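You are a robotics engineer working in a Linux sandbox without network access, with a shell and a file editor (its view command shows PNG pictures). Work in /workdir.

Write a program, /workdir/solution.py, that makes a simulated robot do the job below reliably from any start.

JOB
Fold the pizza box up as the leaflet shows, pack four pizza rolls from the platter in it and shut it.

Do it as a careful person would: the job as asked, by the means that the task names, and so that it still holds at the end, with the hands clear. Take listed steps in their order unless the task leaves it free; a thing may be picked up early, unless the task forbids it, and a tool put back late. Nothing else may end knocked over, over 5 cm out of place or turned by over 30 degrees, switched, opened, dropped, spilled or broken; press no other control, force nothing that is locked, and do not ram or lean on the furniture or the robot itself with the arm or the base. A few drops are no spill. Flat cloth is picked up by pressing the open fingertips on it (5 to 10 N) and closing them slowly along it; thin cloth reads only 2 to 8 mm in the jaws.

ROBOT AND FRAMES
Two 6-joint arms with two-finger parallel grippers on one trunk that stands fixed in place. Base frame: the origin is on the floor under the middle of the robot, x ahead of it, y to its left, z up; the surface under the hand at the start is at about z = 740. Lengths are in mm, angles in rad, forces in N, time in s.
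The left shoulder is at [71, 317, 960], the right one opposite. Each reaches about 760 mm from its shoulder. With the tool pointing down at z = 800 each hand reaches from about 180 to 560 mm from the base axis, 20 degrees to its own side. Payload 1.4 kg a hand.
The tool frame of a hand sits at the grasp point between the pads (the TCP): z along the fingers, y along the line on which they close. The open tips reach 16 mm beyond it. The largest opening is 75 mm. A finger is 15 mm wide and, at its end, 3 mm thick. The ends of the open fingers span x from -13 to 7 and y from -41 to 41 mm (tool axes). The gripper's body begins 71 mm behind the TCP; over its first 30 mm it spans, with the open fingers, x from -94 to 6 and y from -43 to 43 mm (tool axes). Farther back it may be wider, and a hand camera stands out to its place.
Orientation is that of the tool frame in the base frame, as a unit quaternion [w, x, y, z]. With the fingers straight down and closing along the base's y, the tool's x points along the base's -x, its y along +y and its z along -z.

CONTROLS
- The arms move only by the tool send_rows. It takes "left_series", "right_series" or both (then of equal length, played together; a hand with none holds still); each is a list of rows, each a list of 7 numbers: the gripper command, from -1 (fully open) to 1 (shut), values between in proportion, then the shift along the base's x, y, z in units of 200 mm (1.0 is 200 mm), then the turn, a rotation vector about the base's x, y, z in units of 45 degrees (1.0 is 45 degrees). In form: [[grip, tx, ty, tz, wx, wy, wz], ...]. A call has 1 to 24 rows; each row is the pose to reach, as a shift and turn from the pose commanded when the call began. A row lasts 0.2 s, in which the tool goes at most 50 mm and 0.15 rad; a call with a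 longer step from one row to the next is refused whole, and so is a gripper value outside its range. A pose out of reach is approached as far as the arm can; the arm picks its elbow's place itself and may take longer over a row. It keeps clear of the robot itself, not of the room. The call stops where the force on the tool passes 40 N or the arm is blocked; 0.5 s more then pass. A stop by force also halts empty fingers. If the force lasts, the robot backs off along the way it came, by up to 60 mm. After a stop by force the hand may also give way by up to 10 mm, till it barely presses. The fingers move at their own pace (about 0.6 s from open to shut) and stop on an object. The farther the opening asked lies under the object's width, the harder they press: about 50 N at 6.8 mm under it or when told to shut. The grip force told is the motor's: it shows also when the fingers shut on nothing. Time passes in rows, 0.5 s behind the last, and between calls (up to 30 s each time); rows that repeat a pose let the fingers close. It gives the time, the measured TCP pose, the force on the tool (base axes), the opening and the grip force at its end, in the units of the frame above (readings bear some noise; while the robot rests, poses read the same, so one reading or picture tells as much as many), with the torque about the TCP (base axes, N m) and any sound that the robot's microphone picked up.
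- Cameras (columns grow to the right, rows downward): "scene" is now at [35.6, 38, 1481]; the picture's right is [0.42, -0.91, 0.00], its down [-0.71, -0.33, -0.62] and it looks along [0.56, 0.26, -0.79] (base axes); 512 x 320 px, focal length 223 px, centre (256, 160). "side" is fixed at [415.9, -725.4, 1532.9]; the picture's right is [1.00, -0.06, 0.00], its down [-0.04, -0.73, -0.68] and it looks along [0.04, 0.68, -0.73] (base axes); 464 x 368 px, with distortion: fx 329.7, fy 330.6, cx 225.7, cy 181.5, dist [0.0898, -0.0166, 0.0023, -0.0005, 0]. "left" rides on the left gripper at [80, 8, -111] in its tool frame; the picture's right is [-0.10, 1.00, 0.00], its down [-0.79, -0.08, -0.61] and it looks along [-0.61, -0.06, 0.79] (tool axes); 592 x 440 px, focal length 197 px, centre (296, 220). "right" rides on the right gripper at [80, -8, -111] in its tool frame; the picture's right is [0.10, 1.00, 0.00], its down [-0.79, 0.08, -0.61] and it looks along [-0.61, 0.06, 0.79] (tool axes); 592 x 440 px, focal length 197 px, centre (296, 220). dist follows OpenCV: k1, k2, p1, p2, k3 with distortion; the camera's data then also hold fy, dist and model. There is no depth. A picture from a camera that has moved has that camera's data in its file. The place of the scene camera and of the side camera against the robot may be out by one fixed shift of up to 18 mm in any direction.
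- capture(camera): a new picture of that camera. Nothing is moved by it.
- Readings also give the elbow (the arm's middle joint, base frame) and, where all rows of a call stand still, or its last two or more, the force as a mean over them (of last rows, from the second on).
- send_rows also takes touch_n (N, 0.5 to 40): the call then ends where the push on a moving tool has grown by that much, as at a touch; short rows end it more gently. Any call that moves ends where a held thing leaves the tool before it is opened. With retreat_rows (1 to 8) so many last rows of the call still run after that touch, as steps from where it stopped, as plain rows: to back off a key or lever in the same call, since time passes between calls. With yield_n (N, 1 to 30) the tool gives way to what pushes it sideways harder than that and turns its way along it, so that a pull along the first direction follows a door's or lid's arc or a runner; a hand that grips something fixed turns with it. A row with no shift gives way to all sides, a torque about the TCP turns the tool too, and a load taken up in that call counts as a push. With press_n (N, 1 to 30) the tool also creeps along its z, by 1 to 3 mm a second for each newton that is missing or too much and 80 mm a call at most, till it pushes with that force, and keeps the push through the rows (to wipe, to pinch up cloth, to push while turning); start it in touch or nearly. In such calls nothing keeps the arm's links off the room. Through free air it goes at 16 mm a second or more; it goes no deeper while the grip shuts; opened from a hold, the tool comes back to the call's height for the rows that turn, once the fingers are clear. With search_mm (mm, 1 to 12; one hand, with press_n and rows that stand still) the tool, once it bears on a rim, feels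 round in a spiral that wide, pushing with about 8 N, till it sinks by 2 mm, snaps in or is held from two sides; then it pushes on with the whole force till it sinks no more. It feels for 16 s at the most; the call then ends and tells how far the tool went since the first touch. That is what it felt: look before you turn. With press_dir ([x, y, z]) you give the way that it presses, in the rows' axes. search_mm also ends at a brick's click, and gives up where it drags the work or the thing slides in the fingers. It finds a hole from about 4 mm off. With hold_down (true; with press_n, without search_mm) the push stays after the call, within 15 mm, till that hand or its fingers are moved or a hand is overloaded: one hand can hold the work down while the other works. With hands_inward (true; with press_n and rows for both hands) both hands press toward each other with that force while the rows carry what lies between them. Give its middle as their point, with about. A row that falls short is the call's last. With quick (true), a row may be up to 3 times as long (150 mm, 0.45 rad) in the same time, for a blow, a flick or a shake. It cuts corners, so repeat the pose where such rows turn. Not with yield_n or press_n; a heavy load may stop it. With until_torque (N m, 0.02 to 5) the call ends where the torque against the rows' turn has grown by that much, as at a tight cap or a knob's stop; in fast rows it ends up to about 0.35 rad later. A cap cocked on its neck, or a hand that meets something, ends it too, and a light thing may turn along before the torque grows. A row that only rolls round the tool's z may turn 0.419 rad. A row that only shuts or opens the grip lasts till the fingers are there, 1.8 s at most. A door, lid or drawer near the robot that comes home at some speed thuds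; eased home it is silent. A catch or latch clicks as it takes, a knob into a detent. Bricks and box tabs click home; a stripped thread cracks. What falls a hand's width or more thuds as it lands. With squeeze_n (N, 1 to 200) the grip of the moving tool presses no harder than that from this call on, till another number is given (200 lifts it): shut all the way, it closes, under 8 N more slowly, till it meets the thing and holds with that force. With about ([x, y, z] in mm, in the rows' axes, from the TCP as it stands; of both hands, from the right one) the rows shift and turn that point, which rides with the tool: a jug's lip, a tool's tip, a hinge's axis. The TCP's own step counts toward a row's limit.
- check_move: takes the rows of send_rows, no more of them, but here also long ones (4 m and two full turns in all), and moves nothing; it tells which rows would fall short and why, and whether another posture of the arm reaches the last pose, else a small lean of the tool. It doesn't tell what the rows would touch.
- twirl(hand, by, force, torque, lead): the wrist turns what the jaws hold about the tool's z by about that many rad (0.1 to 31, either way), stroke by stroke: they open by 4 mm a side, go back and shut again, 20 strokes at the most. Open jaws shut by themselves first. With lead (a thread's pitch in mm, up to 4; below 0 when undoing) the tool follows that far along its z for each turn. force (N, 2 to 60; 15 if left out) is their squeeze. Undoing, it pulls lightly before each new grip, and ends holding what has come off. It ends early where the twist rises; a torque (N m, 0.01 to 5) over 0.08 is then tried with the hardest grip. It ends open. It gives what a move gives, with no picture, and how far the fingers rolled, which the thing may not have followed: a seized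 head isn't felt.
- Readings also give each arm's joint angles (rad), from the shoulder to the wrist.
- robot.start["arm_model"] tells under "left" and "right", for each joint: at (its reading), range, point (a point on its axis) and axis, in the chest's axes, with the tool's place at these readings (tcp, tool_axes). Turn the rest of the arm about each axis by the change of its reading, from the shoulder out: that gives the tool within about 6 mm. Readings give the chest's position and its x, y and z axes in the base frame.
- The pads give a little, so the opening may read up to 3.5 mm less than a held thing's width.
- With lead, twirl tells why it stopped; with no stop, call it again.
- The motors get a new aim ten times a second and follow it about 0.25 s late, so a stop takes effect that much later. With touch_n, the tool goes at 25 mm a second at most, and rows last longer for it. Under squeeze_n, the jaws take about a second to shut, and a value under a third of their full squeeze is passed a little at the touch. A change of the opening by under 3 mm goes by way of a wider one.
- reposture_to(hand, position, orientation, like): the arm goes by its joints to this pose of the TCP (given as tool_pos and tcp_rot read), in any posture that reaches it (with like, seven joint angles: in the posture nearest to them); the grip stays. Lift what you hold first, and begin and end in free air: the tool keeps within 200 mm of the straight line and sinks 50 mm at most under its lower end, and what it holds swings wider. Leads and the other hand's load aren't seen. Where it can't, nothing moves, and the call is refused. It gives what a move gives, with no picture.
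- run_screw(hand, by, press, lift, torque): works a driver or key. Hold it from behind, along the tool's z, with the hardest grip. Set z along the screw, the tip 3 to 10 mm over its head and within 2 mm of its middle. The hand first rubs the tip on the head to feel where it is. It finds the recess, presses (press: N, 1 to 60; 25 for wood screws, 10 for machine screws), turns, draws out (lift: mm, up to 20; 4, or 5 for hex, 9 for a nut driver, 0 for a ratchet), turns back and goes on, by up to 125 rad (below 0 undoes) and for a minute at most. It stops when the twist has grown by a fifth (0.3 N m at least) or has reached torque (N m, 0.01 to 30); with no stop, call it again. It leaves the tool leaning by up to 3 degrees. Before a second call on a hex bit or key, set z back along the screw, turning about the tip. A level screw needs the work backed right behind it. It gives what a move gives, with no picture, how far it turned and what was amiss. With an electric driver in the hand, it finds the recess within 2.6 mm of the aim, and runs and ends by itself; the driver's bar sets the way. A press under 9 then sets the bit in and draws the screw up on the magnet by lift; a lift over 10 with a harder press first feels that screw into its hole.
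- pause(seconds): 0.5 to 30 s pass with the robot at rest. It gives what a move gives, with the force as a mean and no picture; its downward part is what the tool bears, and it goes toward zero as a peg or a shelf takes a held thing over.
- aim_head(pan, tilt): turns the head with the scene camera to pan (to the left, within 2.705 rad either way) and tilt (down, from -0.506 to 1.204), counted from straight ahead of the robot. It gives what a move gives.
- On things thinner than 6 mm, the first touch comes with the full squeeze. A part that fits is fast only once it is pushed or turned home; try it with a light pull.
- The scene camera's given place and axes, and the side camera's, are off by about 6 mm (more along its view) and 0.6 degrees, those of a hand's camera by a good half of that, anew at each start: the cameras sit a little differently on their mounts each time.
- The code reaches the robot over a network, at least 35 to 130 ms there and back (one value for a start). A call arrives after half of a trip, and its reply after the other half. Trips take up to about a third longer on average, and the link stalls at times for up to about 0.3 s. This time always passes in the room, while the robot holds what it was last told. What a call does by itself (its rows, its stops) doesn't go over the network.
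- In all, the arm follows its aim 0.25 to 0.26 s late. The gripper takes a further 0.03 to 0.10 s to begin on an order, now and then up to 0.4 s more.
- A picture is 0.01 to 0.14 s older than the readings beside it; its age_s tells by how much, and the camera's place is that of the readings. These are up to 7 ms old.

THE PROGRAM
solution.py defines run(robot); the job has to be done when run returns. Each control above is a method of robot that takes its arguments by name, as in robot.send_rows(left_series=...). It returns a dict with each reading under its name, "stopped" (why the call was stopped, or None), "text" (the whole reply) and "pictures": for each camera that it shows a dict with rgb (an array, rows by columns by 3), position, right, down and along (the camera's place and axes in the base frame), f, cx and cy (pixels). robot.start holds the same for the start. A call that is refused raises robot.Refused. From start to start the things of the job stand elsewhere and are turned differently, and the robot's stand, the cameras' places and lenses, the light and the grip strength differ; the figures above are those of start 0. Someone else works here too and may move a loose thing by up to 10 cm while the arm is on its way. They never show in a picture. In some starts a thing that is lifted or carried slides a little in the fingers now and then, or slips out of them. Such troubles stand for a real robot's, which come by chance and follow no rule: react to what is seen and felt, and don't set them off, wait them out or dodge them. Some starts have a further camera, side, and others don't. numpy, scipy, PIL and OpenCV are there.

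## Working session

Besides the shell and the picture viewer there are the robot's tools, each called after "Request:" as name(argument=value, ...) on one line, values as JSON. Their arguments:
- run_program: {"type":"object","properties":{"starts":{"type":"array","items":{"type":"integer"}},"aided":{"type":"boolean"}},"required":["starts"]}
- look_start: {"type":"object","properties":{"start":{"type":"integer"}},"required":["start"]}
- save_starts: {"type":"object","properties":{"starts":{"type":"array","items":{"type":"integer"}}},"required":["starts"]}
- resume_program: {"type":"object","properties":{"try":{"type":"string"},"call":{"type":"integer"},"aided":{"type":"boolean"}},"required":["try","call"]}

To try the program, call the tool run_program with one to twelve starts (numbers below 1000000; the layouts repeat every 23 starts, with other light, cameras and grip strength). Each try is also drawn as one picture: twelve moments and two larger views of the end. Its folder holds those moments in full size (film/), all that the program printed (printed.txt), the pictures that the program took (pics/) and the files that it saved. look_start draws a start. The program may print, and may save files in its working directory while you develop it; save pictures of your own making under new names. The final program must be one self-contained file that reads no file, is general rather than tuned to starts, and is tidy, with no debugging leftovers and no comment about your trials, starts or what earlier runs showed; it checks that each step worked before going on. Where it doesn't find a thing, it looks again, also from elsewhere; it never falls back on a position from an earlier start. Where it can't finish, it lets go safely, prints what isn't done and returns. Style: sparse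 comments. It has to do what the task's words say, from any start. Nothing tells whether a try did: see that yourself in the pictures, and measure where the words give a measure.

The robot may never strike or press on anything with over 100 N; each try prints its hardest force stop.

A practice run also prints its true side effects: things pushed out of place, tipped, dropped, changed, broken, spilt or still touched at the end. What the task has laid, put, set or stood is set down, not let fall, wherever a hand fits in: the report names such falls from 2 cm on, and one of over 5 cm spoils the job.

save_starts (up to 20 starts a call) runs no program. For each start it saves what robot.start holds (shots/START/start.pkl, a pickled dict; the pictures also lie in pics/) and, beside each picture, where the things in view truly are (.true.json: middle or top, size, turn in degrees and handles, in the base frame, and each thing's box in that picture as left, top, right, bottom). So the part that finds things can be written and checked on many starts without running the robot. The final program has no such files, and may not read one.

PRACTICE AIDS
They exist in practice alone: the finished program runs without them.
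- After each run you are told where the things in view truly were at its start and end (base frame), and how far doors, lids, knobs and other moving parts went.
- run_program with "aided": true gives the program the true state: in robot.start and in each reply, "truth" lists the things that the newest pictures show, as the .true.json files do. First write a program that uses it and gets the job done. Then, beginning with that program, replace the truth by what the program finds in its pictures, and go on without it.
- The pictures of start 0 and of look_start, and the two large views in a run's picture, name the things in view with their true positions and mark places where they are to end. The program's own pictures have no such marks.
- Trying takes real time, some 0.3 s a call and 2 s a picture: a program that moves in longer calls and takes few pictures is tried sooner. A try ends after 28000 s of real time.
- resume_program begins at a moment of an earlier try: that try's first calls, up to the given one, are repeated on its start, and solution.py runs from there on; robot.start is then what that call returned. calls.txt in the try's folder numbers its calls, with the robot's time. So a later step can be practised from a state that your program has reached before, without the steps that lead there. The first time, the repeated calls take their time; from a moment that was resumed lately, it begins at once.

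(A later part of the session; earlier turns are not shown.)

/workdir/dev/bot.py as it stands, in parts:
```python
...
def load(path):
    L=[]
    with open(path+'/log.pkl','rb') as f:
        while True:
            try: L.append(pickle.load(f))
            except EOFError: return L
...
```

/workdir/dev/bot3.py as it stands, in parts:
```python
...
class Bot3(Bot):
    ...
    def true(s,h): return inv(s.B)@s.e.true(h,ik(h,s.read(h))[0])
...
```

```bash
cd /workdir; cat dev/est.py dev/exp.py dev/mont.py
```

```text
from kin import *
import cv2
from scipy.ndimage import map_coordinates
H=('left','right')
def camT(p):
    U,_,V=np.linalg.svd(np.c_[p['right'],p['down'],p['along']]); return T(U@V,p['position'])
def proj(p,Pc): return Pc[...,:2]/np.maximum(Pc[...,2:],1)*p['f']+[p['cx']-.5,p['cy']-.5]
def both(half): return half+[(x,-y) for x,y in half[::-1]]
# name: parent, point on the crease, way from the crease into the panel, outline
PANELS={'base':(None,(0,0),(1,0),both([(96.6,91.6),(-96.6,91.6)])),
 'FW':('base',(96.6,0),(1,0),both([(144.7,91.6),(96.6,91.6)])),
 'WT':('FW',(144.7,0),(1,0),both([(151.3,88.5),(144.7,88.5)])),
 'IW':('WT',(151.3,0),(1,0),both([(196.5,33),(199.5,35),(199.5,66.5),(196.5,68.5),(196.5,86.5),(151.3,88.5)])),
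 'BW':('base',(-96.6,0),(-1,0),both([(-96.6,91.6),(-144.7,91.6)])),
 'LID':('BW',(-144.7,0),(-1,0),both([(-144.7,87),(-328,87)])),
 'FL':('LID',(-328,0),(-1,0),both([(-328,81.5),(-367,71)]))}
for k,m in(('n',1),('f',-1)):
    for name,parent,pt,way,poly in(
        ('S','base',(0,91.6),(0,1),[(93.2,91.6),(93.2,140),(-93.4,140),(-93.4,91.6)]),
        ('FE',k+'S',(93.2,116),(1,0),[(93.2,94.5),(152.5,94.5),(152.5,128),(134.5,138),(93.2,138)]),
        ('BE',k+'S',(-93.4,116),(-1,0),[(-93.4,138),(-130,138),(-148.7,128),(-148.7,94.5),(-93.4,94.5)]),
        ('W','LID',(-236,87),(0,1),[(-150,87),(-153,96),(-159,104),(-169,112.5),(-180,119.5),(-193,125.5),(-305.5,125.5),(-321.5,87)])):
        PANELS[k+name]=(parent,(pt[0],m*pt[1]),(way[0],m*way[1]),[(x,m*y) for x,y in poly][::m])
NAMES=list(PANELS); HINGES=NAMES[1:]
UP=np.array([0,0,1.])
def frames(ang):
    """flat blank coordinates -> box frame, for each panel; the card's middle plane is z = 0"""
    F={'base':T(None,[0,0,1.5])}
    for n,a in zip(HINGES,ang):
        par,pt,way,_=PANELS[n]; F[n]=F[par]@about([*pt,0],np.cross([*way,0],UP)*a)
    return F
def build():
    P=[];N=[];I=[];K=[];hull=[]
    for i,n in enumerate(NAMES):
        par,pt,way,poly=PANELS[n]; rings=[poly]
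        if n=='base': rings+=[[(87.5,m*32),(87.5,m*68.5),(92,m*68.5),(92,m*32)][::m] for m in(1,-1)]
        lines=[PANELS[c][1:3] for c in HINGES if PANELS[c][0]==n]
        for ring in rings:
            for a,b in zip(ring,ring[1:]+ring[:1]):
                a,b=np.array(a,float),np.array(b,float); l=np.linalg.norm(b-a); d=(b-a)/l
                on=lambda pt,way:abs((a-pt)@way)+abs((b-pt)@way)<.1
                if any(on(*ln) for ln in lines): continue
                cnt=int(l/4)
                for t in(np.arange(cnt)+.5)/max(cnt,1):
                    P.append([*(a+(b-a)*t),0]); N.append([d[1],-d[0],0]); I.append(i); K.append(par is not None and on(pt,way))
        v=cv2.convexHull(np.float32(poly))[:,0].astype(float); e=np.roll(v,-1,0)-v; nn=np.c_[e[:,1],-e[:,0]]/np.linalg.norm(e,axis=1)[:,None]
        nn*=np.sign(((v-v.mean(0))*nn).sum(1))[:,None]; hull.append((nn,(nn*v).sum(1)))
    return np.array(P),np.array(N),np.array(I),np.array(K),hull
EP,EN,EI,ECREASE,HULL=build()
def under(n,root): return n is not None and(n==root or under(PANELS[n][0],root))
MOVES=np.array([[under(n,h) for h in HINGES] for n in NAMES])
def cast(Fw,eye,P):
    """for rays from eye through P: distance past P of the hit on each panel (inf: none)"""
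    out=np.full((len(P),len(NAMES)),np.inf); D=np.linalg.norm(P-eye,axis=1)
    for i,(A,(nn,c)) in enumerate(zip(Fw,HULL)):
        e=(eye-A[:3,3])@A[:3,:3]; d=(P-eye)@A[:3,:3]; t=-e[2]/(d[:,2]+1e-9)
        hit=(t>0)&((e[:2]+t[:,None]*d[:,:2])@nn.T<c).all(1); out[hit,i]=((t-1)*D)[hit]
    return out
def edges(B,ang,eye):
    F=frames(ang); Fw=np.array([B@F[n] for n in NAMES]); A=Fw[EI]
    P=np.einsum('nij,nj->ni',A[:,:3,:3],EP)+A[:,:3,3]; N=np.einsum('nij,nj->ni',A[:,:3,:3],EN); Z=A[:,:3,2]
    view=eye-P; view/=np.linalg.norm(view,axis=1)[:,None]
    face=(Z*view).sum(1); Zc=Z*np.sign(face)[:,None]*1.5
    P1=P+Zc; P2=np.where(((N*view).sum(1)>0)[:,None],P-Zc,P1); D=np.cross(Z,N)
    out=np.cross(D,view); out/=np.linalg.norm(out,axis=1)[:,None]+1e-9; out*=np.sign((out*N).sum(1))[:,None]
    hit=cast(Fw,eye,P1); hit[np.arange(len(P)),EI]=np.inf
    seen=(hit.min(1)>-3)&~ECREASE
    back=cast(Fw,eye,P2+out*1.5); back[np.arange(len(P)),EI]=np.inf
    free=np.isinf(back.min(1))|((back.min(1)<5)&(abs(face)>.2))
    return P1,P2,D,out,seen,free,Fw
def axes(h,q):
    A,F=fk(h,q,True); s=SIGN[h]
    return A,np.array([f[:3,3] for f in F]),np.array([f[:3,:3]@a for f,a in zip(F,([0,0,s],[0,1,0],[0,1,0],[0,1,0],[-s,0,0],[0,0,-s]))])
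class Pic:
    def __init__(s,p):
        s.p=p; im=p['rgb'].astype(np.float32); s.g=cv2.GaussianBlur(im[...,0],(0,0),.7)
        s.lev=np.percentile(s.g,85)
        s.dark=cv2.dilate(cv2.morphologyEx((im.max(2)<.42*s.lev).astype(np.uint8),cv2.MORPH_OPEN,np.ones((6,6))),np.ones((7,7)))
    def search(s,x,n,rg,free):
        R=np.ceil(rg.max())+1; t=np.arange(-R,R+.1,.5); X=x[:,None]+t[None,:,None]*n[:,None]
        G=map_coordinates(s.g,[X[...,1],X[...,0]],order=1,cval=np.nan); K=map_coordinates(s.dark,[X[...,1],X[...,0]],order=0,cval=1)
        d=np.nan_to_num((G[:,:-2]-G[:,2:])/(G[:,:-2]+G[:,2:]+20)*2)*(K[:,1:-1]==0); t=t[1:-1]
        d=np.where(free[:,None],d,abs(d))
        k=np.clip((np.sqrt(np.maximum(d,0))*np.exp(-.5*(t/rg[:,None])**2)*(abs(t)<=rg[:,None])).argmax(1),1,len(t)-2); i=np.arange(len(k)); a,b,c=d[i,k-1],d[i,k],d[i,k+1]
        ok=(b>np.where(free,.06,.035))&(b>=a*.9)&(b>=c*.9)&(a>0)&(c>0)&(K[:,len(t)//2+1]==0)
        return t[k]+np.clip(.25*(a-c)/np.minimum(a-2*b+c,-1e-6),-.5,.5),ok,K[:,len(t)//2+1]==0
def gravity(h,q):
    _,pt,ax=axes(h,q); _,F=fk(h,q,True); out=np.zeros(6)
    for i,c,m in((1,[0,0,132],1.3),(2,[122,0,55],1.),(3,[0,0,-50],.45),(4,[0,0,-10],.4),(5,[-10,0,-75],.75)):
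        out[:i+1]+=(np.cross(ap(F[i],c)-pt[:i+1],[0,0,-9.81e-3*m])*ax[:i+1]).sum(1)
    return (out-[0,10.5,5,0,0,0])[1:5]
# state: box x, y, yaw, table height; hinges; then for each arm its errors
BOX,ANG=slice(0,4),slice(4,18); NX=66
def part(a,b): return {h:slice(18+24*i+a,18+24*i+b) for i,h in enumerate(H)}
OFF,PLAY,CAM,SHIFT,TILT,SAG=part(0,6),part(6,12),part(12,15),part(15,18),part(18,20),part(20,24)
SPLAY=rad([.17,.12,.15,.35,.35,.3])
class Est:
    def __init__(s,start):
        s.x=np.zeros(NX); sd=np.zeros(NX); s.x[3]=740; sd[BOX]=[10,10,.03,1.5]; sd[ANG]=1e-3
        for h in H:
            sd[OFF[h]]=rad([1.2,.7,.9,3,2.5,3]); sd[PLAY[h]]=SPLAY; sd[CAM[h]]=rad(.4); sd[SHIFT[h]]=15; sd[TILT[h]]=rad(.5); sd[SAG[h]]=rad([.05,.1,.6,.6])
            s.x[SAG[h]]=rad([.05,.05,.3,.3])
        s.P=np.diag(sd**2); s.TC={}; s.q={h:None for h in H}
    def box(s,x=None):
        x=s.x if x is None else x
        return T(rotv([0,0,x[2]]),[x[0],x[1],x[3]])
    def ang(s,n): return np.degrees(s.x[4+HINGES.index(n)])
    def guess(s,n,deg,sd):
        i=4+HINGES.index(n); s.x[i]=rad(deg); s.P[i]=0; s.P[:,i]=0; s.P[i,i]=rad(sd)**2
    def shake(s,mm,deg): s.P[[0,1,2],[0,1,2]]+=[mm**2,mm**2,rad(deg)**2]
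    def dq(s,h,q,x):
        return x[OFF[h]]+x[PLAY[h]]+np.r_[0,x[SAG[h]]*gravity(h,q),0]
    def mount(s,h,x): return T(None,x[SHIFT[h]])@about([400,0,760],[*x[TILT[h]],0])
    def true(s,h,q): return s.mount(h,s.x)@fk(h,q+s.dq(h,q,s.x))
    def aim(s,h,M):
        q=ik(h,inv(s.mount(h,s.x))@M)[0]; return fk(h,q-s.dq(h,q,s.x))
    def moved(s,h,q):
        if s.q[h] is not None:
            rho=np.ones(NX); rho[PLAY[h]]=np.exp(-abs(q-s.q[h])/.15-abs(q-s.q[h]).max()/1.)
            s.x*=rho; s.P*=np.outer(rho,rho); i=np.arange(NX)[PLAY[h]]; s.P[i,i]+=SPLAY**2*(1-rho[i]**2)
        s.q[h]=q
    def camera(s,h,q,x):
        A,pt,ax=axes(h,q+s.dq(h,q,x)); M=s.mount(h,x); A=M@A
        return about(A[:3,3],A[:3,:3]@x[CAM[h]])@A@s.TC[h],A,ap(M,pt),ax@M[:3,:3].T
    def lines(s,h,q,p,x):
        C,A,pt,ax=s.camera(h,q,x); B=s.box(x); Ci=inv(C)
        P1,P2,D,out,seen,free,Fw=edges(B,x[ANG],C[:3,3]); Pc=ap(Ci,P1); u=proj(p,Pc)
        seen&=(Pc[:,2]>25)&(u>2).all(1)&(u<np.array(p['rgb'].shape[1::-1])-3).all(1)
        t=proj(p,ap(Ci,P1+D*.5))-u; ln=np.linalg.norm(t,axis=1)+1e-9; n=np.c_[t[:,1],-t[:,0]]/ln[:,None]
        n*=np.sign(((proj(p,ap(Ci,P1+out*.5))-u)*n).sum(1))[:,None]
        w2=np.maximum(((proj(p,ap(Ci,P2))-u)*n).sum(1),0)
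        z=np.maximum(Pc[:,2],1); g=(np.c_[n,-(n*Pc[:,:2]).sum(1)/z]*p['f']/z[:,None])@C[:3,:3].T
        mom=np.cross(P1,g); spin=lambda pt,ax:mom@ax.T-g@np.cross(ax,pt).T
        Jm=np.zeros((len(u),NX)); Jm[:,[0,1,3]]=g; Jm[:,2:3]=spin(B[None,:3,3],UP[None])
        hp=np.array([ap(f,[*PANELS[k][1],0]) for f,k in zip(Fw[1:],HINGES)]); ha=np.array([f[:3,:3]@np.cross([*PANELS[k][2],0],UP) for f,k in zip(Fw[1:],HINGES)])
        Jm[:,ANG]=spin(hp,ha)*MOVES[EI]
        Jm[:,OFF[h]]=Jm[:,PLAY[h]]=-spin(pt,ax); Jm[:,CAM[h]]=-spin(A[:3,3],A[:3,:3].T)
        Jm[:,SHIFT[h]]=-g; Jm[:,TILT[h]]=-spin([400,0,760],np.eye(3)[:2]); Jm[:,SAG[h]]=Jm[:,OFF[h]][:,1:5]*gravity(h,q)
        k=np.where(seen)[0]
        return k,u[k],n[k],w2[k],free[k],Jm[k],np.minimum(ln[k]*8/4,1)
    def update(s,h,q,p,draw=None,mask=None):
        s.moved(h,q); pic=Pic(p); x=s.x.copy(); Pi=np.linalg.inv(s.P); Pn=s.P
        if mask is not None: pic.dark|=mask
        for it,loose in enumerate((1000,400,150,60,25,10,4,2,1,1)):
            k,u,n,w2,free,Jm,dens=s.lines(h,q,p,x)
            if len(k)<10: return 0,0,9
            rg=np.clip(3*np.sqrt(((Jm@Pn)*Jm).sum(1))+1.5+w2/2,2,45)
            off,ok,clear=pic.search(u+n*w2[:,None]/2,n,rg,free); off+=w2/2
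            dx=np.zeros(NX)
            for _ in range(4):
                r=off-Jm@dx; r=np.where(abs(r-w2)<abs(r),r-w2,r); sig=np.maximum(rg/4,.6)
                w=ok*dens/(1+(r/sig)**2)/(2.*loose)/(1+.3*w2)
                Hs=Pi+Jm.T@(Jm*w[:,None]); dx+=np.linalg.solve(Hs,Jm.T@(w*r)-Pi@(x+dx-s.x))
            x+=dx; Pn=np.linalg.inv(Hs)
        good=ok&(abs(r)<1.2); d=x-s.x; chi=d@Pi@d
        s.share={NAMES[i]:(int(good[EI[k]==i].sum()),int(clear[EI[k]==i].sum())) for i in set(EI[k])}
        s.x,s.P=x,(Pn+Pn.T)/2
        if draw:
            im=cv2.resize(p['rgb'][...,::-1],None,fx=2,fy=2,interpolation=cv2.INTER_CUBIC)
            for a,g,c in zip(u,good,clear): cv2.circle(im,tuple(int(v) for v in np.round(a*2+.5)),1,(0,200,0) if g else(0,0,255) if c else(255,100,0),-1)
            cv2.imwrite(draw,im[::-1,::-1])
        return int(good.sum()),round(float(good.sum()/max(clear.sum(),1)),2),round(float(chi),1)
def balls(h,M):
    A,F=fk(h,ik(h,M)[0],True); out=[]
    for f,a,b,r,n in((F[1],[0,0,0],[0,0,264],45,6),(F[2],[0,0,0],[50,0,60],45,2),(F[2],[50,0,60],[245,0,60],40,6),(F[3],[0,0,0],[60,0,-25],42,2),(F[3],[70,0,-74],[0,0,-74],38,3),(A,[-44,0,-166],[-44,0,-105],38,3),(A,[-70,0,-80],[-20,0,-80],50,2),(A,[-30,0,-45],[-30,0,-45],45,1),(A,[0,0,0],[0,0,0],20,1),(A,[20,0,-130],[85,0,-118],22,3)):
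        out+=[[*c,r] for c in ap(f,np.linspace(a,b,n))]
    return np.array(out)
def apart(Ml,Mr):
    a,b=balls('left',Ml),balls('right',Mr)
    return (np.linalg.norm(a[:,None,:3]-b[None,:,:3],axis=2)-a[:,None,3]-b[None,:,3]).min()
TIP=np.array([[5.6,38.5,15.6],[5.6,-38.5,15.6]])
def tip_px(p,TC,P):
    """end of the dark finger nearest to the tool point P, or None"""
    x=proj(p,ap(inv(TC),[P,np.add(P,[-5,0,-20])])); d=unit(x[0]-x[1]); e=np.array([-d[1],d[0]])
    a=np.arange(-22,16,.25); b=np.arange(-16,16,.25); X=x[0]+a[:,None,None]*d+b[None,:,None]*e
    G=map_coordinates(p['rgb'].max(2).astype(np.float32),[X[...,1],X[...,0]],order=1)
    lo,hi=np.percentile(G,3),np.median(G[-30:])
    n,lab=cv2.connectedComponents((G<lo+.5*(hi-lo)).astype(np.uint8))
    if n<2 or hi-lo<50: return None
    m=lab==np.bincount(lab[0],minlength=n)[1:].argmax()+1; i=np.where(m.any(1))[0].max()
    if i>len(a)-8 or i<25 or m[i-10].sum()>26 or m[i-24].sum()>42 or m[i-8].sum()<8: return None
    return x[0]+a[i]*d+b[np.where(m[i-5:i+1])[1]].mean()*e
def hand_eye(p,TC):
    for k in range(2):
        t=[tip_px(p,TC,q) for q in TIP]
        if t[0] is None or t[1] is None: return None
        f=lambda x:(proj(p,ap(inv(T(None,x)@TC),TIP))-t).ravel()
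        x=np.zeros(3)
        for _ in range(3): x-=np.linalg.lstsq(np.array([f(x+e*.1)-f(x) for e in np.eye(3)]).T*10,f(x),rcond=None)[0]
        TC=T(None,x)@TC
    return TC if abs(f(np.zeros(3))).max()<.8 else None
from bot3 import *
def hand(F,x,y,z,rho,g,flip=0,pitch=0):
    R=rx(rho)@rz(180*flip)@ry(pitch)@DOWN
    return F@T(R,np.array([x,y,z],float)-R@[1,(g/2 if flip else -g/2),16])
def run(robot):
    robot=Log(robot); b=Bot3(robot)
    b.go('right',T(DOWN,[350,-400,950])); robot.aim_head(pan=-0.25,tilt=1.05); b.snap('scene')
    b.to(R_,tool([-90,20,80],-30,-10),75); b.look(R_)
    b.to(R_,tool([-120,60,70],-10,-25),75); b.look(R_)
    R=R_; X=-30; F=T(None,[0,91.6,0]); name='right side'
    f=lambda d,z,ro,g,gc=None,N=0,y=1,S=0:(hand(F,X,-d,z,ro,g,0),g if gc is None else gc,F[:3,:3]@[0,-S,-N],-y*g/2)
    def st(tag):
        b.note(b.last); M=inv(F)@b.true(R); g=b.last['right_finger_gap']; i,o=ap(M,[[1,-g/2,16],[1,g/2,16]]); a=b.th[name]['now']
        print(f"{tag} t{b.last['t']} in{i} out{o[1:]} g{g}/{b.last['right_finger_force']} F{np.array(b.last['right_force'])} off{np.linalg.norm((b.cmd[R]-b.read(R))[:3,3]):.0f} a{a}",b.th['pizza box']['centre'],b.th['pizza box']['tilt'])
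    N=22; d=14; w=48.4; g0=70
    b.to(R,*f(d,30,-2.5,g0)); b.look(R)
    b.exact(R,*f(d,10,-2.5,g0)[:2])
    b.mv(R,[f(d,3,-2.5,g0),f(d,3,-2.5,g0,N=N,y=.3)],step=20); st(f'z')
    b.to(R,*f(d,3,-2.5,w+d,w+d-6,N=N,y=.5,S=4),step=10,squeeze_n=14); st(f'g')
    for ro in (5,12,18):
        g=b.last['right_finger_gap']
        b.to(R,*f(d,3,ro,g,45,N,S=4),turn=.05); st(f'ro{ro}')
    b.to(R,*f(d,3,ro,g,70,5),squeeze_n=200); st('open')
    b.mv(R,[f(20,20,15,70),f(0,40,0,70)]); st('open'); b.look(R)
    # lower finger under the edge
    low=lambda y,z,ro,g,gc=None:(hand(F,X,y,z,ro,-g,0),g if gc is None else gc)
    b.mv(R,[low(62,25,-55,16)]); b.look(R); b.exact(R,*low(56,6,-55,16)); b.look(R); b.exact(R,*low(54,4.5,-55,16));st('pre')
    b.to(R,*low(38,4.5,-55,16),step=8); st('in'); b.snap(R)
    b.to(R,*low(37,8,-55,3,0),step=8); st('shut')
    arc=lambda a,r,ro=None:(hand(F,X,r*np.cos(rad(a)),1.5+r*np.sin(rad(a)),a-90 if ro is None else ro,0,0),0)
    b.to(R,*arc(35,38),step=8); st('a35'); b.snap(R)
    b.mv(R,[arc(x,38) for x in np.linspace(35,80,8)[1:]]); st(f'a80'); b.snap(R)
    # carry closer
    x0=b.e.x[:3].copy(); b.e.x[:3]=[400,-230,x0[2]]
    b.to(R,*arc(80,38),step=20); st('carried')
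    for a0,a in ((80,100),(100,120),(120,140),(140,155)):
        b.mv(R,[arc(x,38) for x in np.linspace(a0,a,5)[1:]]); st(f'a{a}')
    b.snap(R); b.last=robot.pause(seconds=3); st('held')
    for a0,a in ((155,120),(120,100),(100,80)):
        b.mv(R,[arc(x,38) for x in np.linspace(a0,a,5)[1:]]); st(f'a{a}')
    b.to(R,arc(80,38)[0],70); st('open'); b.last=robot.pause(seconds=3); st('wait');b.last=robot.pause(seconds=20); st('wait')
    b.to(R,arc(80,90)[0],70); b.snap(R); b.snap('scene')
import sys,glob,cv2,numpy as np
def mont(L,cols,out='/workdir/tmp/m.png',scale=1):
    h=max(i.shape[0] for i in L); w=max(i.shape[1] for i in L)
    L=[cv2.copyMakeBorder(i,0,h-i.shape[0],0,w-i.shape[1],0) for i in L]
    L+=[L[0]*0]*(-len(L)%cols)
    M=np.vstack([np.hstack(L[i:i+cols]) for i in range(0,len(L),cols)])
    if scale!=1: M=cv2.resize(M,None,fx=scale,fy=scale,interpolation=cv2.INTER_AREA if scale<1 else cv2.INTER_CUBIC)
    cv2.imwrite(out,M)
if __name__=='__main__':
    d=sorted(glob.glob('/workdir/runs/*'))[-1] if sys.argv[1]=='-' else glob.glob('/workdir/runs/'+sys.argv[1]+'*')[0]
    F=[f for f in sorted(glob.glob(d+'/pics/*.png')) if not f.split('/')[-1].startswith('000')]
    F=eval('F['+sys.argv[2]+']') if ',' not in sys.argv[2] else [F[int(i)] for i in sys.argv[2].split(',') if i]
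    L=[]
    for f in F:
        i=cv2.imread(f)
        if 'left' in f or 'right' in f: i=i[::-1,::-1].copy()
        cv2.putText(i,f.split('/')[-1][:-4],(3,14),0,.5,(0,255,255),1); L.append(i)
    mont(L,int(sys.argv[3]),scale=float(sys.argv[4]) if len(sys.argv)>4 else 1)
```

View /workdir/start0/pics/000_scene.png

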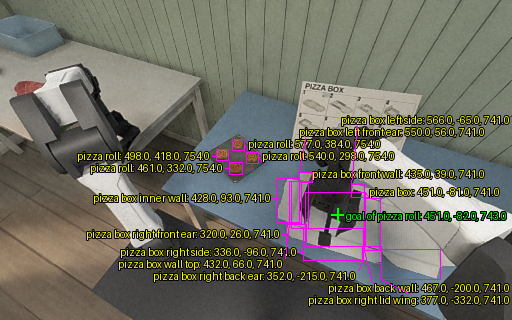

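```bash
cd /workdir; cat runs/019_start7/out.txt; ls runs/019_start7 runs/019_start7/pics runs/019_start7/film; cat runs/019_start7/calls.txt | head -50; ls tmp
```

```text
NO EYE
look 1 right (280, 0.89, 1.6) [-4.5 -2.3 -4. ]
look 2 right (238, 0.84, 3.6) [-1.1  1.4  3.8]
look 3 right (216, 0.98, 6.1) [-0.9 -0.3  2.6]
z t14.2 in[-27.5 -10.5  -0. ] out[59.2 -1.8] g69.7/0.0 F[ 2.8  1.3 20.7] off68 a0.0 [534.0, -105.0, 741.0] 0
g t15.6 in[-29.6  -9.1   0.7] out[51.8 -1.4] g61.0/15.0 F[-1.3  2.3 20.8] off50 a0.0 [530.0, -105.0, 741.0] 0
ro5 t16.8 in[-29.8  -9.8  -0.3] out[50.4  5.2] g60.5/12.8 F[-5.3  0.3 20.3] off50 a9.2 [530.0, -105.0, 741.0] 0
ro12 t17.7 in[-29.9 -10.6  -1. ] out[47.8 11.9] g59.9/9.2 F[-8.3 -0.9 20.2] off53 a19.0 [530.0, -105.0, 741.0] 0
ro18 t19.2 in[-30.1 -11.8  -1.2] out[44.4 17.2] g59.1/12.4 F[-4.8  1.1 19.7] off60 a26.8 [530.0, -105.0, 741.0] 0
open t20.4 in[-29.6  -9.5   2.3] out[56.4 25.6] g69.9/0.1 F[-9.9 -4.   5.4] off16 a7.4 [530.0, -105.0, 741.0] 0
open t21.6 in[-28.9   2.1  38.6] out[72.  38.6] g69.9/0.1 F[ 5.4  4.3 -1.2] off3 a7.4 [530.0, -105.0, 741.0] 0
look 4 right (216, 0.96, 1.0) [ 0.2  1.3 -0.5]
look 5 right (180, 0.78, 2.8) [ 1.1 -0.1 -3.1]
look 6 right (182, 0.8, 0.7) [ 0.8 -0.5 -0.4]
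pre t28.2 in[-29.6  45.1  18.2] out[53.9  5.6] g15.4/0.1 F[ 0.  -0.5  1.1] off2 a7.4 [530.0, -105.0, 741.0] 0
in t29.4 in[-29.7  30.5  17. ] out[39.4  4.4] g15.4/0.7 F[-1.3 -0.9  0.3] off1 a7.4 [534.0, -105.0, 742.0] 0
shut t30.7 in[-28.5  31.7  17.9] out[33.4 15.4] g3.0/54.9 F[0.5 0.3 0.7] off9 a20.5 [539.0, -107.0, 741.0] 0
a35 t31.6 in[-29.3  28.8  27.5] out[30.1 25.5] g2.4/54.8 F[ 0.6  1.  -0.5] off5 a23.9 [539.0, -107.0, 745.0] 2
a80 t33.9 in[-27.3  -1.7  44.4] out[ 0.7 43.9] g2.4/55.2 F[-7.4 -4.4  1.5] off10 a69.3 [546.0, -105.0, 744.0] 1
carried t36.3 in[-23.7  -6.8  44. ] out[-4.6 43.5] g2.2/55.3 F[2.2 2.1 1.1] off15 a72.0 [423.0, -225.0, 741.0] 0
a100 t37.7 in[-25.3 -19.1  44.1] out[-16.9  44.4] g2.2/55.1 F[-1.   1.1  1.4] off14 a91.8 [422.0, -225.0, 742.0] 0
a120 t39.1 in[-25.1 -33.   39.6] out[-31.   40.6] g2.2/55.1 F[-3.  -0.6  3.7] off16 a111.8 [422.0, -225.0, 741.0] 0
runs/019_start7:
calls.txt
film
film.png
log.pkl
o01.png
o02.png
o03.png
o04.png
o05.png
o06.png
out.txt
pics
printed.txt
solution.py

runs/019_start7/film:
00_0s.png
01_4s.png
02_4s.png
03_9s.png
04_14s.png
05_20s.png
06_20s.png
07_26s.png
08_32s.png
09_38s.png
10_38s.png
11_39s.png

runs/019_start7/pics:
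000_left.json
000_left.png
000_right.json
000_right.png
000_scene.json
000_scene.png
000_side.json
000_side.png
003_scene.json
003_scene.png
005_right.json
005_right.png
007_right.json
007_right.png
010_right.json
010_right.png
024_right.json
024_right.png
026_right.json
026_right.png
031_right.json
031_right.png
035_right.json
035_right.png
039_right.json
039_right.png
041_right.json
041_right.png
1 2.4 s send_rows
2 3.6 s aim_head
3 3.6 s capture
4 5.8 s send_rows
5 5.9 s capture
6 7.5 s send_rows
7 7.5 s capture
8 9.1 s send_rows
9 9.2 s capture
10 10.1 s send_rows
11 11.2 s send_rows
12 11.9 s send_rows
13 12.7 s send_rows
14 14.2 s send_rows
15 15.6 s send_rows
16 16.8 s send_rows
17 17.7 s send_rows
18 19.2 s send_rows
19 20.4 s send_rows
20 21.6 s send_rows
21 21.6 s capture
22 23.9 s send_rows
23 24.0 s capture
24 24.9 s send_rows
25 25.7 s send_rows
26 26.4 s send_rows
27 26.5 s capture
28 27.4 s send_rows
29 28.2 s send_rows
30 29.4 s send_rows
31 29.4 s capture
32 30.7 s send_rows
33 31.6 s send_rows
34 31.9 s capture
35 33.9 s send_rows
36 34.0 s capture
37 36.3 s send_rows
38 37.7 s send_rows
39 39.1 s send_rows
a.py
b.py
c.py
cal.pkl
e.py
f.py
g.py
k.py
l0.png
m.png
o0.png
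o1.png
o10.png
o11.png
o12.png
o13.png
o14.png
o15.png
o16.png
o17.png
o18.png
o19.png
o2.png
o20.png
o21.png
o22.png
o23.png
o24.png
o25.png
o26.png
o27.png
o28.png
o29.png
o3.png
o30.png
o31.png
o4.png
o5.png
o6.png
o7.png
o8.png
o9.png
plate.py
sc0.png
sc1.png
stiff.py
```

```bash
cd /workdir; ls runs/003_start0/pics runs/004_start0/pics; cat shots/0/pics/000_scene.true.json | head -150 | tr -d ' \n' | cut -c1-3000
```

```text
runs/003_start0/pics:
000_left.json
000_left.png
000_right.json
000_right.png
000_scene.json
000_scene.png
000_side.json
000_side.png
003_scene.json
003_scene.png
005_right.json
005_right.png
007_right.json
007_right.png
010_right.json
010_right.png
012_right.json
012_right.png
014_right.json
014_right.png
016_right.json
016_right.png
019_right.json
019_right.png
021_right.json
021_right.png

runs/004_start0/pics:
000_left.json
000_left.png
000_right.json
000_right.png
000_scene.json
000_scene.png
000_side.json
000_side.png
003_scene.json
003_scene.png
005_right.json
005_right.png
007_right.json
007_right.png
009_right.json
009_right.png
012_right.json
012_right.png
014_right.json
014_right.png
016_right.json
016_right.png
019_right.json
019_right.png
021_right.json
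021_right.png
023_right.json
023_right.png
026_right.json
026_right.png
028_right.json
028_right.png
032_right.json
032_right.png
036_right.json
036_right.png
038_right.json
038_right.png
040_right.json
040_right.png
042_right.json
042_right.png
046_left.json
046_left.png
048_left.json
048_left.png
051_left.json
051_left.png
053_left.json
053_left.png
055_left.json
055_left.png
058_left.json
058_left.png
060_left.json
060_left.png
063_left.json
063_left.png
065_left.json
065_left.png
068_left.json
068_left.png
{"time_s":0.0,"things":[{"name":"pizzabox","centre":[451.0,-81.0,741.0],"size":[183.0,193.0,3.0],"yaw":-172.0,"tilt":0,"foot_top_z":[740.0,743.0],"box":[305,192,365,246]},{"name":"pizzaroll","centre":[540.0,298.0,754.0],"size":[52.0,51.0,20.0],"yaw":57.0,"tilt":0,"foot_top_z":[744.0,763.0],"box":[246,152,258,163]},{"name":"pizzaboxinside","top":[451.0,-82.0,743.0],"size":[156.0,156.0],"yaw":-172.0},{"name":"pizzaroll","centre":[577.0,384.0,754.0],"size":[52.0,51.0,20.0],"yaw":-143.0,"tilt":0,"foot_top_z":[744.0,763.0],"box":[232,139,244,150]},{"name":"pizzaroll","centre":[461.0,332.0,754.0],"size":[52.0,51.0,20.0],"yaw":-23.0,"tilt":0,"foot_top_z":[744.0,763.0],"box":[229,162,242,174]},{"name":"pizzaroll","centre":[498.0,418.0,754.0],"size":[52.0,51.0,20.0],"yaw":137.0,"tilt":0,"foot_top_z":[744.0,763.0],"box":[216,149,228,160]},{"name":"pizzaboxrightfrontear","centre":[320.0,26.0,741.0],"handles":[[322.0,49.0,741.0]],"moves":"turns","axis":[0.99,0.13,0.0],"pivot":[324.0,-3.0,741.0],"now":-0.0,"shut_open":[90.0,0.0],"box":[286,224,306,241]},{"name":"pizzaboxrightside","centre":[336.0,-96.0,741.0],"moves":"turns","axis":[-0.13,0.99,0.0],"pivot":[360.0,-93.0,741.0],"now":0.0,"shut_open":[90.0,0.0],"box":[303,228,363,260]},{"name":"pizzaboxfrontwall","centre":[435.0,39.0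,741.0],"moves":"turns","axis":[0.99,0.13,0.0],"pivot":[438.0,15.0,741.0],"now":-0.0,"shut_open":[90.0,0.0],"box":[291,181,308,228]},{"name":"pizzaboxwalltop","centre":[432.0,66.0,741.0],"moves":"turns","axis":[0.99,0.13,0.0],"pivot":[432.0,63.0,741.0],"now":-0.0,"shut_open":[90.0,0.0],"box":[289,181,301,223]},{"name":"pizzaboxinnerwall","centre":[428.0,93.0,741.0],"handles":[[426.0,108.0,741.0]],"moves":"turns","axis":[0.99,0.13,0.0],"pivot":[431.0,69.0,741.0],"now":0.0,"shut_open":[90.0,0.0],"box":[277,178,299,222]},{"name":"pizzaboxrightbackear","centre":[352.0,-215.0,741.0],"handles":[[359.0,-235.0,741.0]],"moves":"turns","axis":[-0.99,-0.13,0.0],"pivot":[348.0,-188.0,741.0],"now":0.0,"shut_open":[90.0,0.0],"box":[362,246,381,263]},{"name":"pizzaboxbackwall","centre":[467.0,-200.0,741.0],"moves":"turns","axis":[-0.99,-0.13,0.0],"pivot":[464.0,-176.0,741.0],"now":-0.0,"shut_open":[90.0,0.0],"box":[364,198,380,250]},{"name":"pizzaboxleftfrontear","centre":[550.0,56.0,741.0],"handles":[[537.0,77.0,741.0]],"moves":"turns","axis":[0.99,0.13,0.0],"pivot":[554.0,27.0,741.0],"now":-0.0,"shut_open":[90.0,0.0],"box":[299,172,312,182]},{"name":"pizzaboxleftside","centre":[566.0,-65.0,741.0],"moves":"turns","axis":[0.13,-0.99,0.0],"pivot":[542.0,-69.0,741.0],"now":0.0,"shut_open":[90.0,0.0],"box":[351,184,364,197]},{"name":"pizzaboxrightlidwing","centre":[377.0,-332.0,741.0],"handles":[[366.0,-344.0,741.0]],"moves":"turns","axis":[-0.13,0.99,0.0],"pivot":[396.0,-326.0,741.0],"now":0.0,"shut_open":[90.0,0.0],"box":[381,249,440,279]}]}
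```

View /workdir/runs/019_start7/film.png

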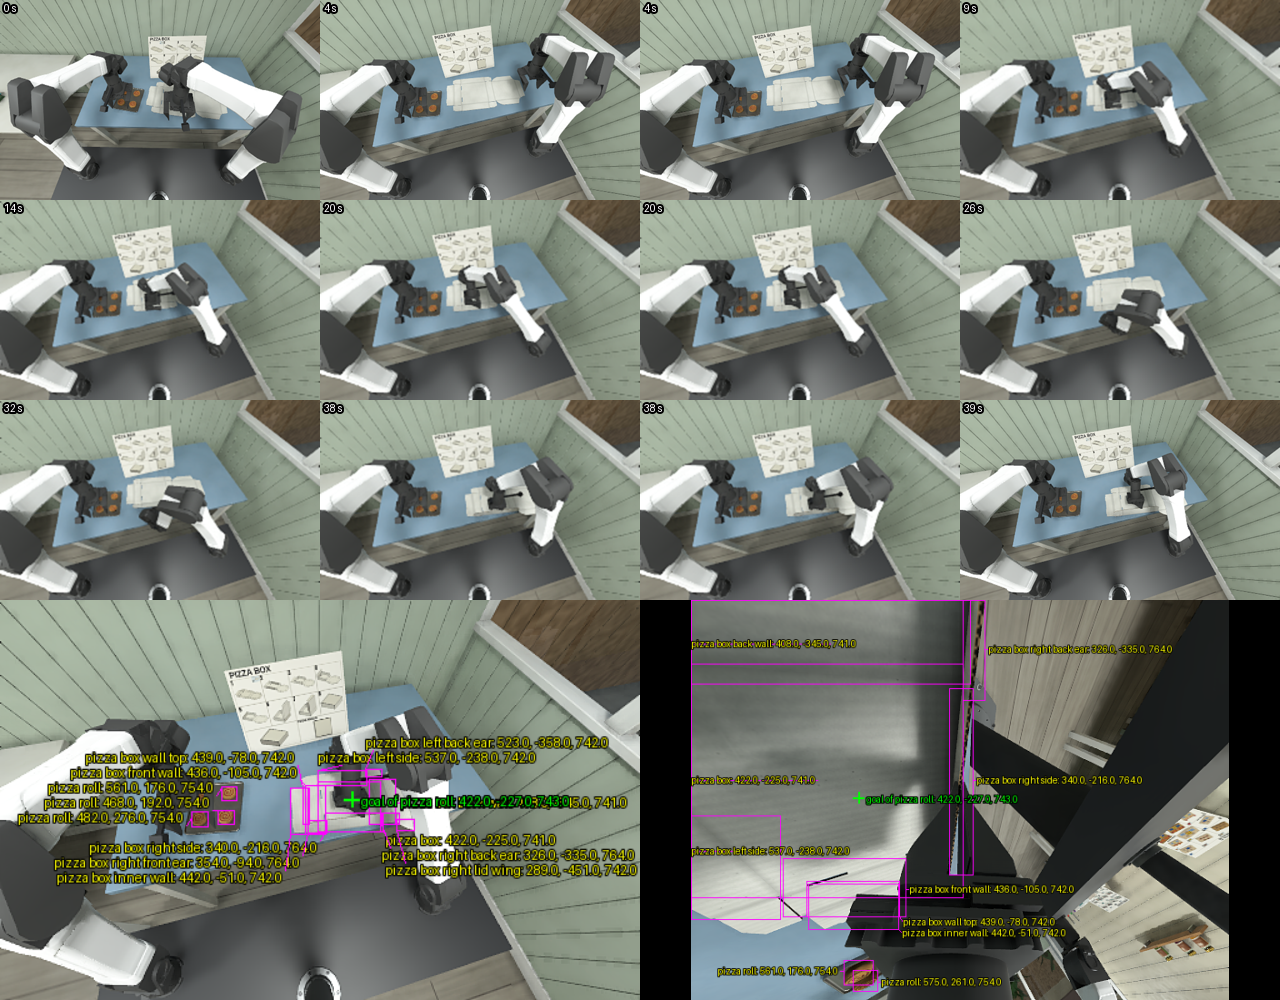

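```bash
cd /workdir; python3 dev/mont.py 003 0: 3 .7; ls runs/003_start0; ls tmp/*.png | head -3
```

```text
calls.txt
film
film.png
pics
printed.txt
solution.py
tmp/l0.png
tmp/m.png
tmp/o0.png
```

View /workdir/tmp/m.png

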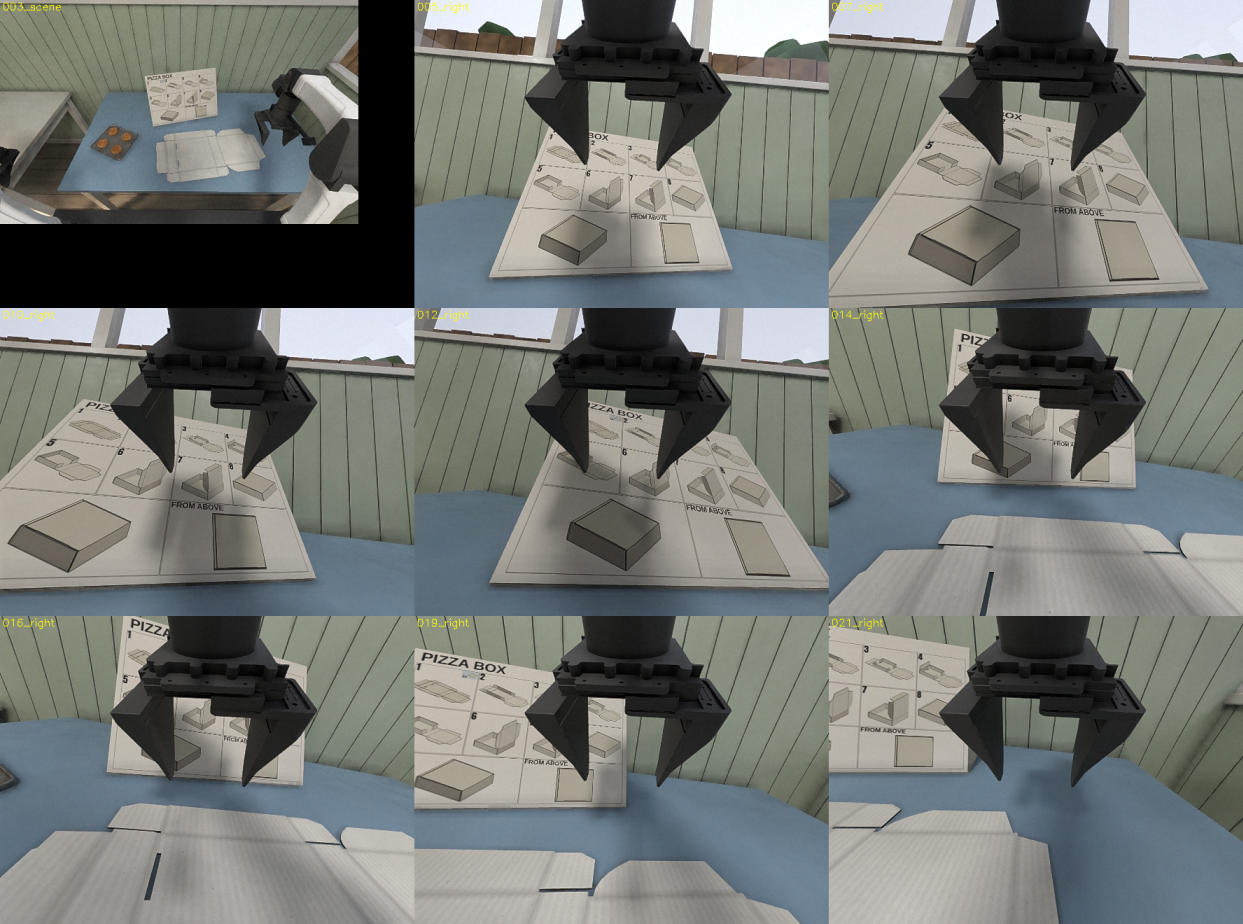

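```bash
cd /workdir; cat > tmp/lay.py <<'E'
import json,glob,numpy as np
for s in range(23):
    th={}; rolls=set()
    for f in glob.glob(f'shots/{s}/pics/*.true.json'):
        for t in json.load(open(f))['things']:
            if t['name']=='pizza roll': rolls.add(tuple(t['centre']))
            elif not t['name'].startswith('pizza box '): th[t['name']]=t
    b=th.pop('pizza box')
    print(s,b['centre'][:2],round((b['yaw']+360)%360-180),{k:(v.get('centre') or v.get('top'),v.get('size'),v.get('yaw')) for k,v in th.items()},np.mean(list(rolls),0).round()[:2] if rolls else None,len(rolls))
E
python3 tmp/lay.py | cut -c1-260; cat tmp/plate.py | head -30
```

```text
0 [451.0, -81.0] 8 {} [519. 358.] 4
1 [354.0, -84.0] 1 {'platter': ([368.0, 226.0, 745.0], [180.0, 200.0, 10.0], 7.0)} [368. 226.] 4
2 [414.0, -140.0] 11 {'platter': ([492.0, 200.0, 745.0], [180.0, 200.0, 10.0], -20.0)} [492. 200.] 4
3 [484.0, -270.0] -43 {} [564. 196.] 4
4 [438.0, -247.0] -31 {} [496. 141.] 4
5 [442.0, -213.0] -44 {'platter': ([467.0, 187.0, 745.0], [180.0, 200.0, 10.0], 73.0)} [468. 187.] 4
6 [448.0, -66.0] 19 {'platter': ([580.0, 238.0, 745.0], [180.0, 200.0, 10.0], 28.0)} [580. 238.] 4
7 [534.0, -105.0] -7 {'platter': ([521.0, 226.0, 745.0], [180.0, 200.0, 10.0], -100.0)} [522. 226.] 4
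8 [403.0, -276.0] 38 {'platter': ([419.0, 207.0, 745.0], [180.0, 200.0, 10.0], -119.0)} [419. 208.] 4
9 [496.0, -313.0] 9 {'platter': ([498.0, 125.0, 745.0], [180.0, 200.0, 10.0], 56.0)} [498. 126.] 4
10 [496.0, -164.0] 9 {} [527. 185.] 4
11 [427.0, -237.0] 11 {'platter': ([468.0, 186.0, 745.0], [180.0, 200.0, 10.0], -63.0)} [468. 186.] 4
12 [390.0, -195.0] 2 {'platter': ([443.0, 200.0, 745.0], [180.0, 200.0, 10.0], -41.0)} [442. 200.] 4
13 [450.0, -240.0] -21 {} [616. 169.] 4
14 [479.0, -61.0] -9 {'platter': ([469.0, 308.0, 745.0], [180.0, 200.0, 10.0], -94.0)} [469. 308.] 4
15 [359.0, -200.0] 21 {} [444. 212.] 4
16 [450.0, -257.0] 11 {'platter': ([420.0, 171.0, 745.0], [180.0, 200.0, 10.0], 101.0)} [420. 171.] 4
17 [504.0, -207.0] -26 {'platter': ([491.0, 143.0, 745.0], [180.0, 200.0, 10.0], -136.0)} [491. 143.] 4
18 [503.0, -91.0] -14 {} [561. 274.] 4
19 [418.0, -198.0] 33 {'platter': ([462.0, 148.0, 745.0], [180.0, 200.0, 10.0], 146.0)} [462. 148.] 4
20 [447.0, -263.0] 15 {'platter': ([475.0, 137.0, 745.0], [180.0, 200.0, 10.0], -146.0)} [475. 137.] 4
21 [479.0, -295.0] 6 {} [602. 162.] 4
22 [445.0, -63.0] -1 {'platter': ([525.0, 330.0, 745.0], [180.0, 200.0, 10.0], -155.0)} [524. 330.] 4
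import sys,pickle; sys.path.insert(0,'/workdir/dev')
from bot import *; from est import *
np.set_printoptions(precision=0,suppress=True,linewidth=200)
def ray(p,u):
    u=np.array(u,float)
    if 'dist' in p:
        x=cv2.undistortPoints(u.reshape(1,1,2),np.array([[p['f'],0,p['cx']],[0,p.get('fy',p['f']),p['cy']],[0,0,1]]),np.array(p['dist'],float)).ravel()
    else: x=(u-[p['cx'],p['cy']])/p['f']
    C=camT(p); return C[:3,3],unit(C[:3,:3]@[*x,1])
def onz(p,u,z):
    o,d=ray(p,u); return o+d*(z-o[2])/d[2]
L=load('runs/012_start0'); sc=[r for n,k,r in L if n=='capture'][0]['pictures']['scene']; sd=L[0][2]['pictures']['side']
for z in (870,893,910):
    print(z,onz(sc,(83.5,239),z),onz(sd,(143.5,84),z),onz(sd,(94,312),z),onz(sc,(370,213),z),onz(sd,(104,314),z))
for s in range(23):
    st=pickle.load(open(f'shots/{s}/start.pkl','rb')); p=st['pictures']['scene']
    import json,glob
    th={}
    for f in glob.glob(f'shots/{s}/pics/*.true.json'):
        j=json.load(open(f)); j=j if isinstance(j,list) else j['things']
        for t in j: th[t['name']]=t
    b=th['pizza box']
    X,Y=np.meshgrid(np.arange(100,900,4.),np.arange(-700,700,4.)); P=np.c_[X.ravel(),Y.ravel(),np.full(X.size,740)]
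    u=proj(p,ap(inv(camT(p)),P)); im=cv2.remap(p['rgb'],*np.float32(u.T.reshape(2,*X.shape)),cv2.INTER_LINEAR).astype(int)
    m=(im[...,2]-im[...,0]>15)&(im[...,2]>60); m=cv2.morphologyEx(m.astype(np.uint8),cv2.MORPH_OPEN,np.ones((3,3)))
    ys=np.where(m.any(1))[0]; pts=np.c_[X[0][m[ys].argmax(1)],Y[ys,0]]
    hull=cv2.convexHull(np.float32(np.c_[X[m>0],Y[m>0]]))[:,0]; e=np.roll(hull,-1,0)-hull
    k=np.argmax([np.linalg.norm(v)*(abs(v[1])>abs(v[0])*2)*(h[0]<480) for v,h in zip(e,hull)]); a,d=hull[k],e[k]/np.linalg.norm(e[k]); d=d*np.sign(d[1])
    c=np.array(b['centre'][:2]); x0=a[0]+d[0]/d[1]*(c[1]-a[1])
    print(s,'box',c,'yaw',(b['yaw']%360)-180,'edge x',round(x0),'edge ang',round(np.degrees(np.arctan2(-d[0],d[1]))),'dist',round((c[0]-x0)*d[1]),'rolls',np.array(th['pizza roll']['centre'][:2]) if 'pizza roll' in th else None)
```

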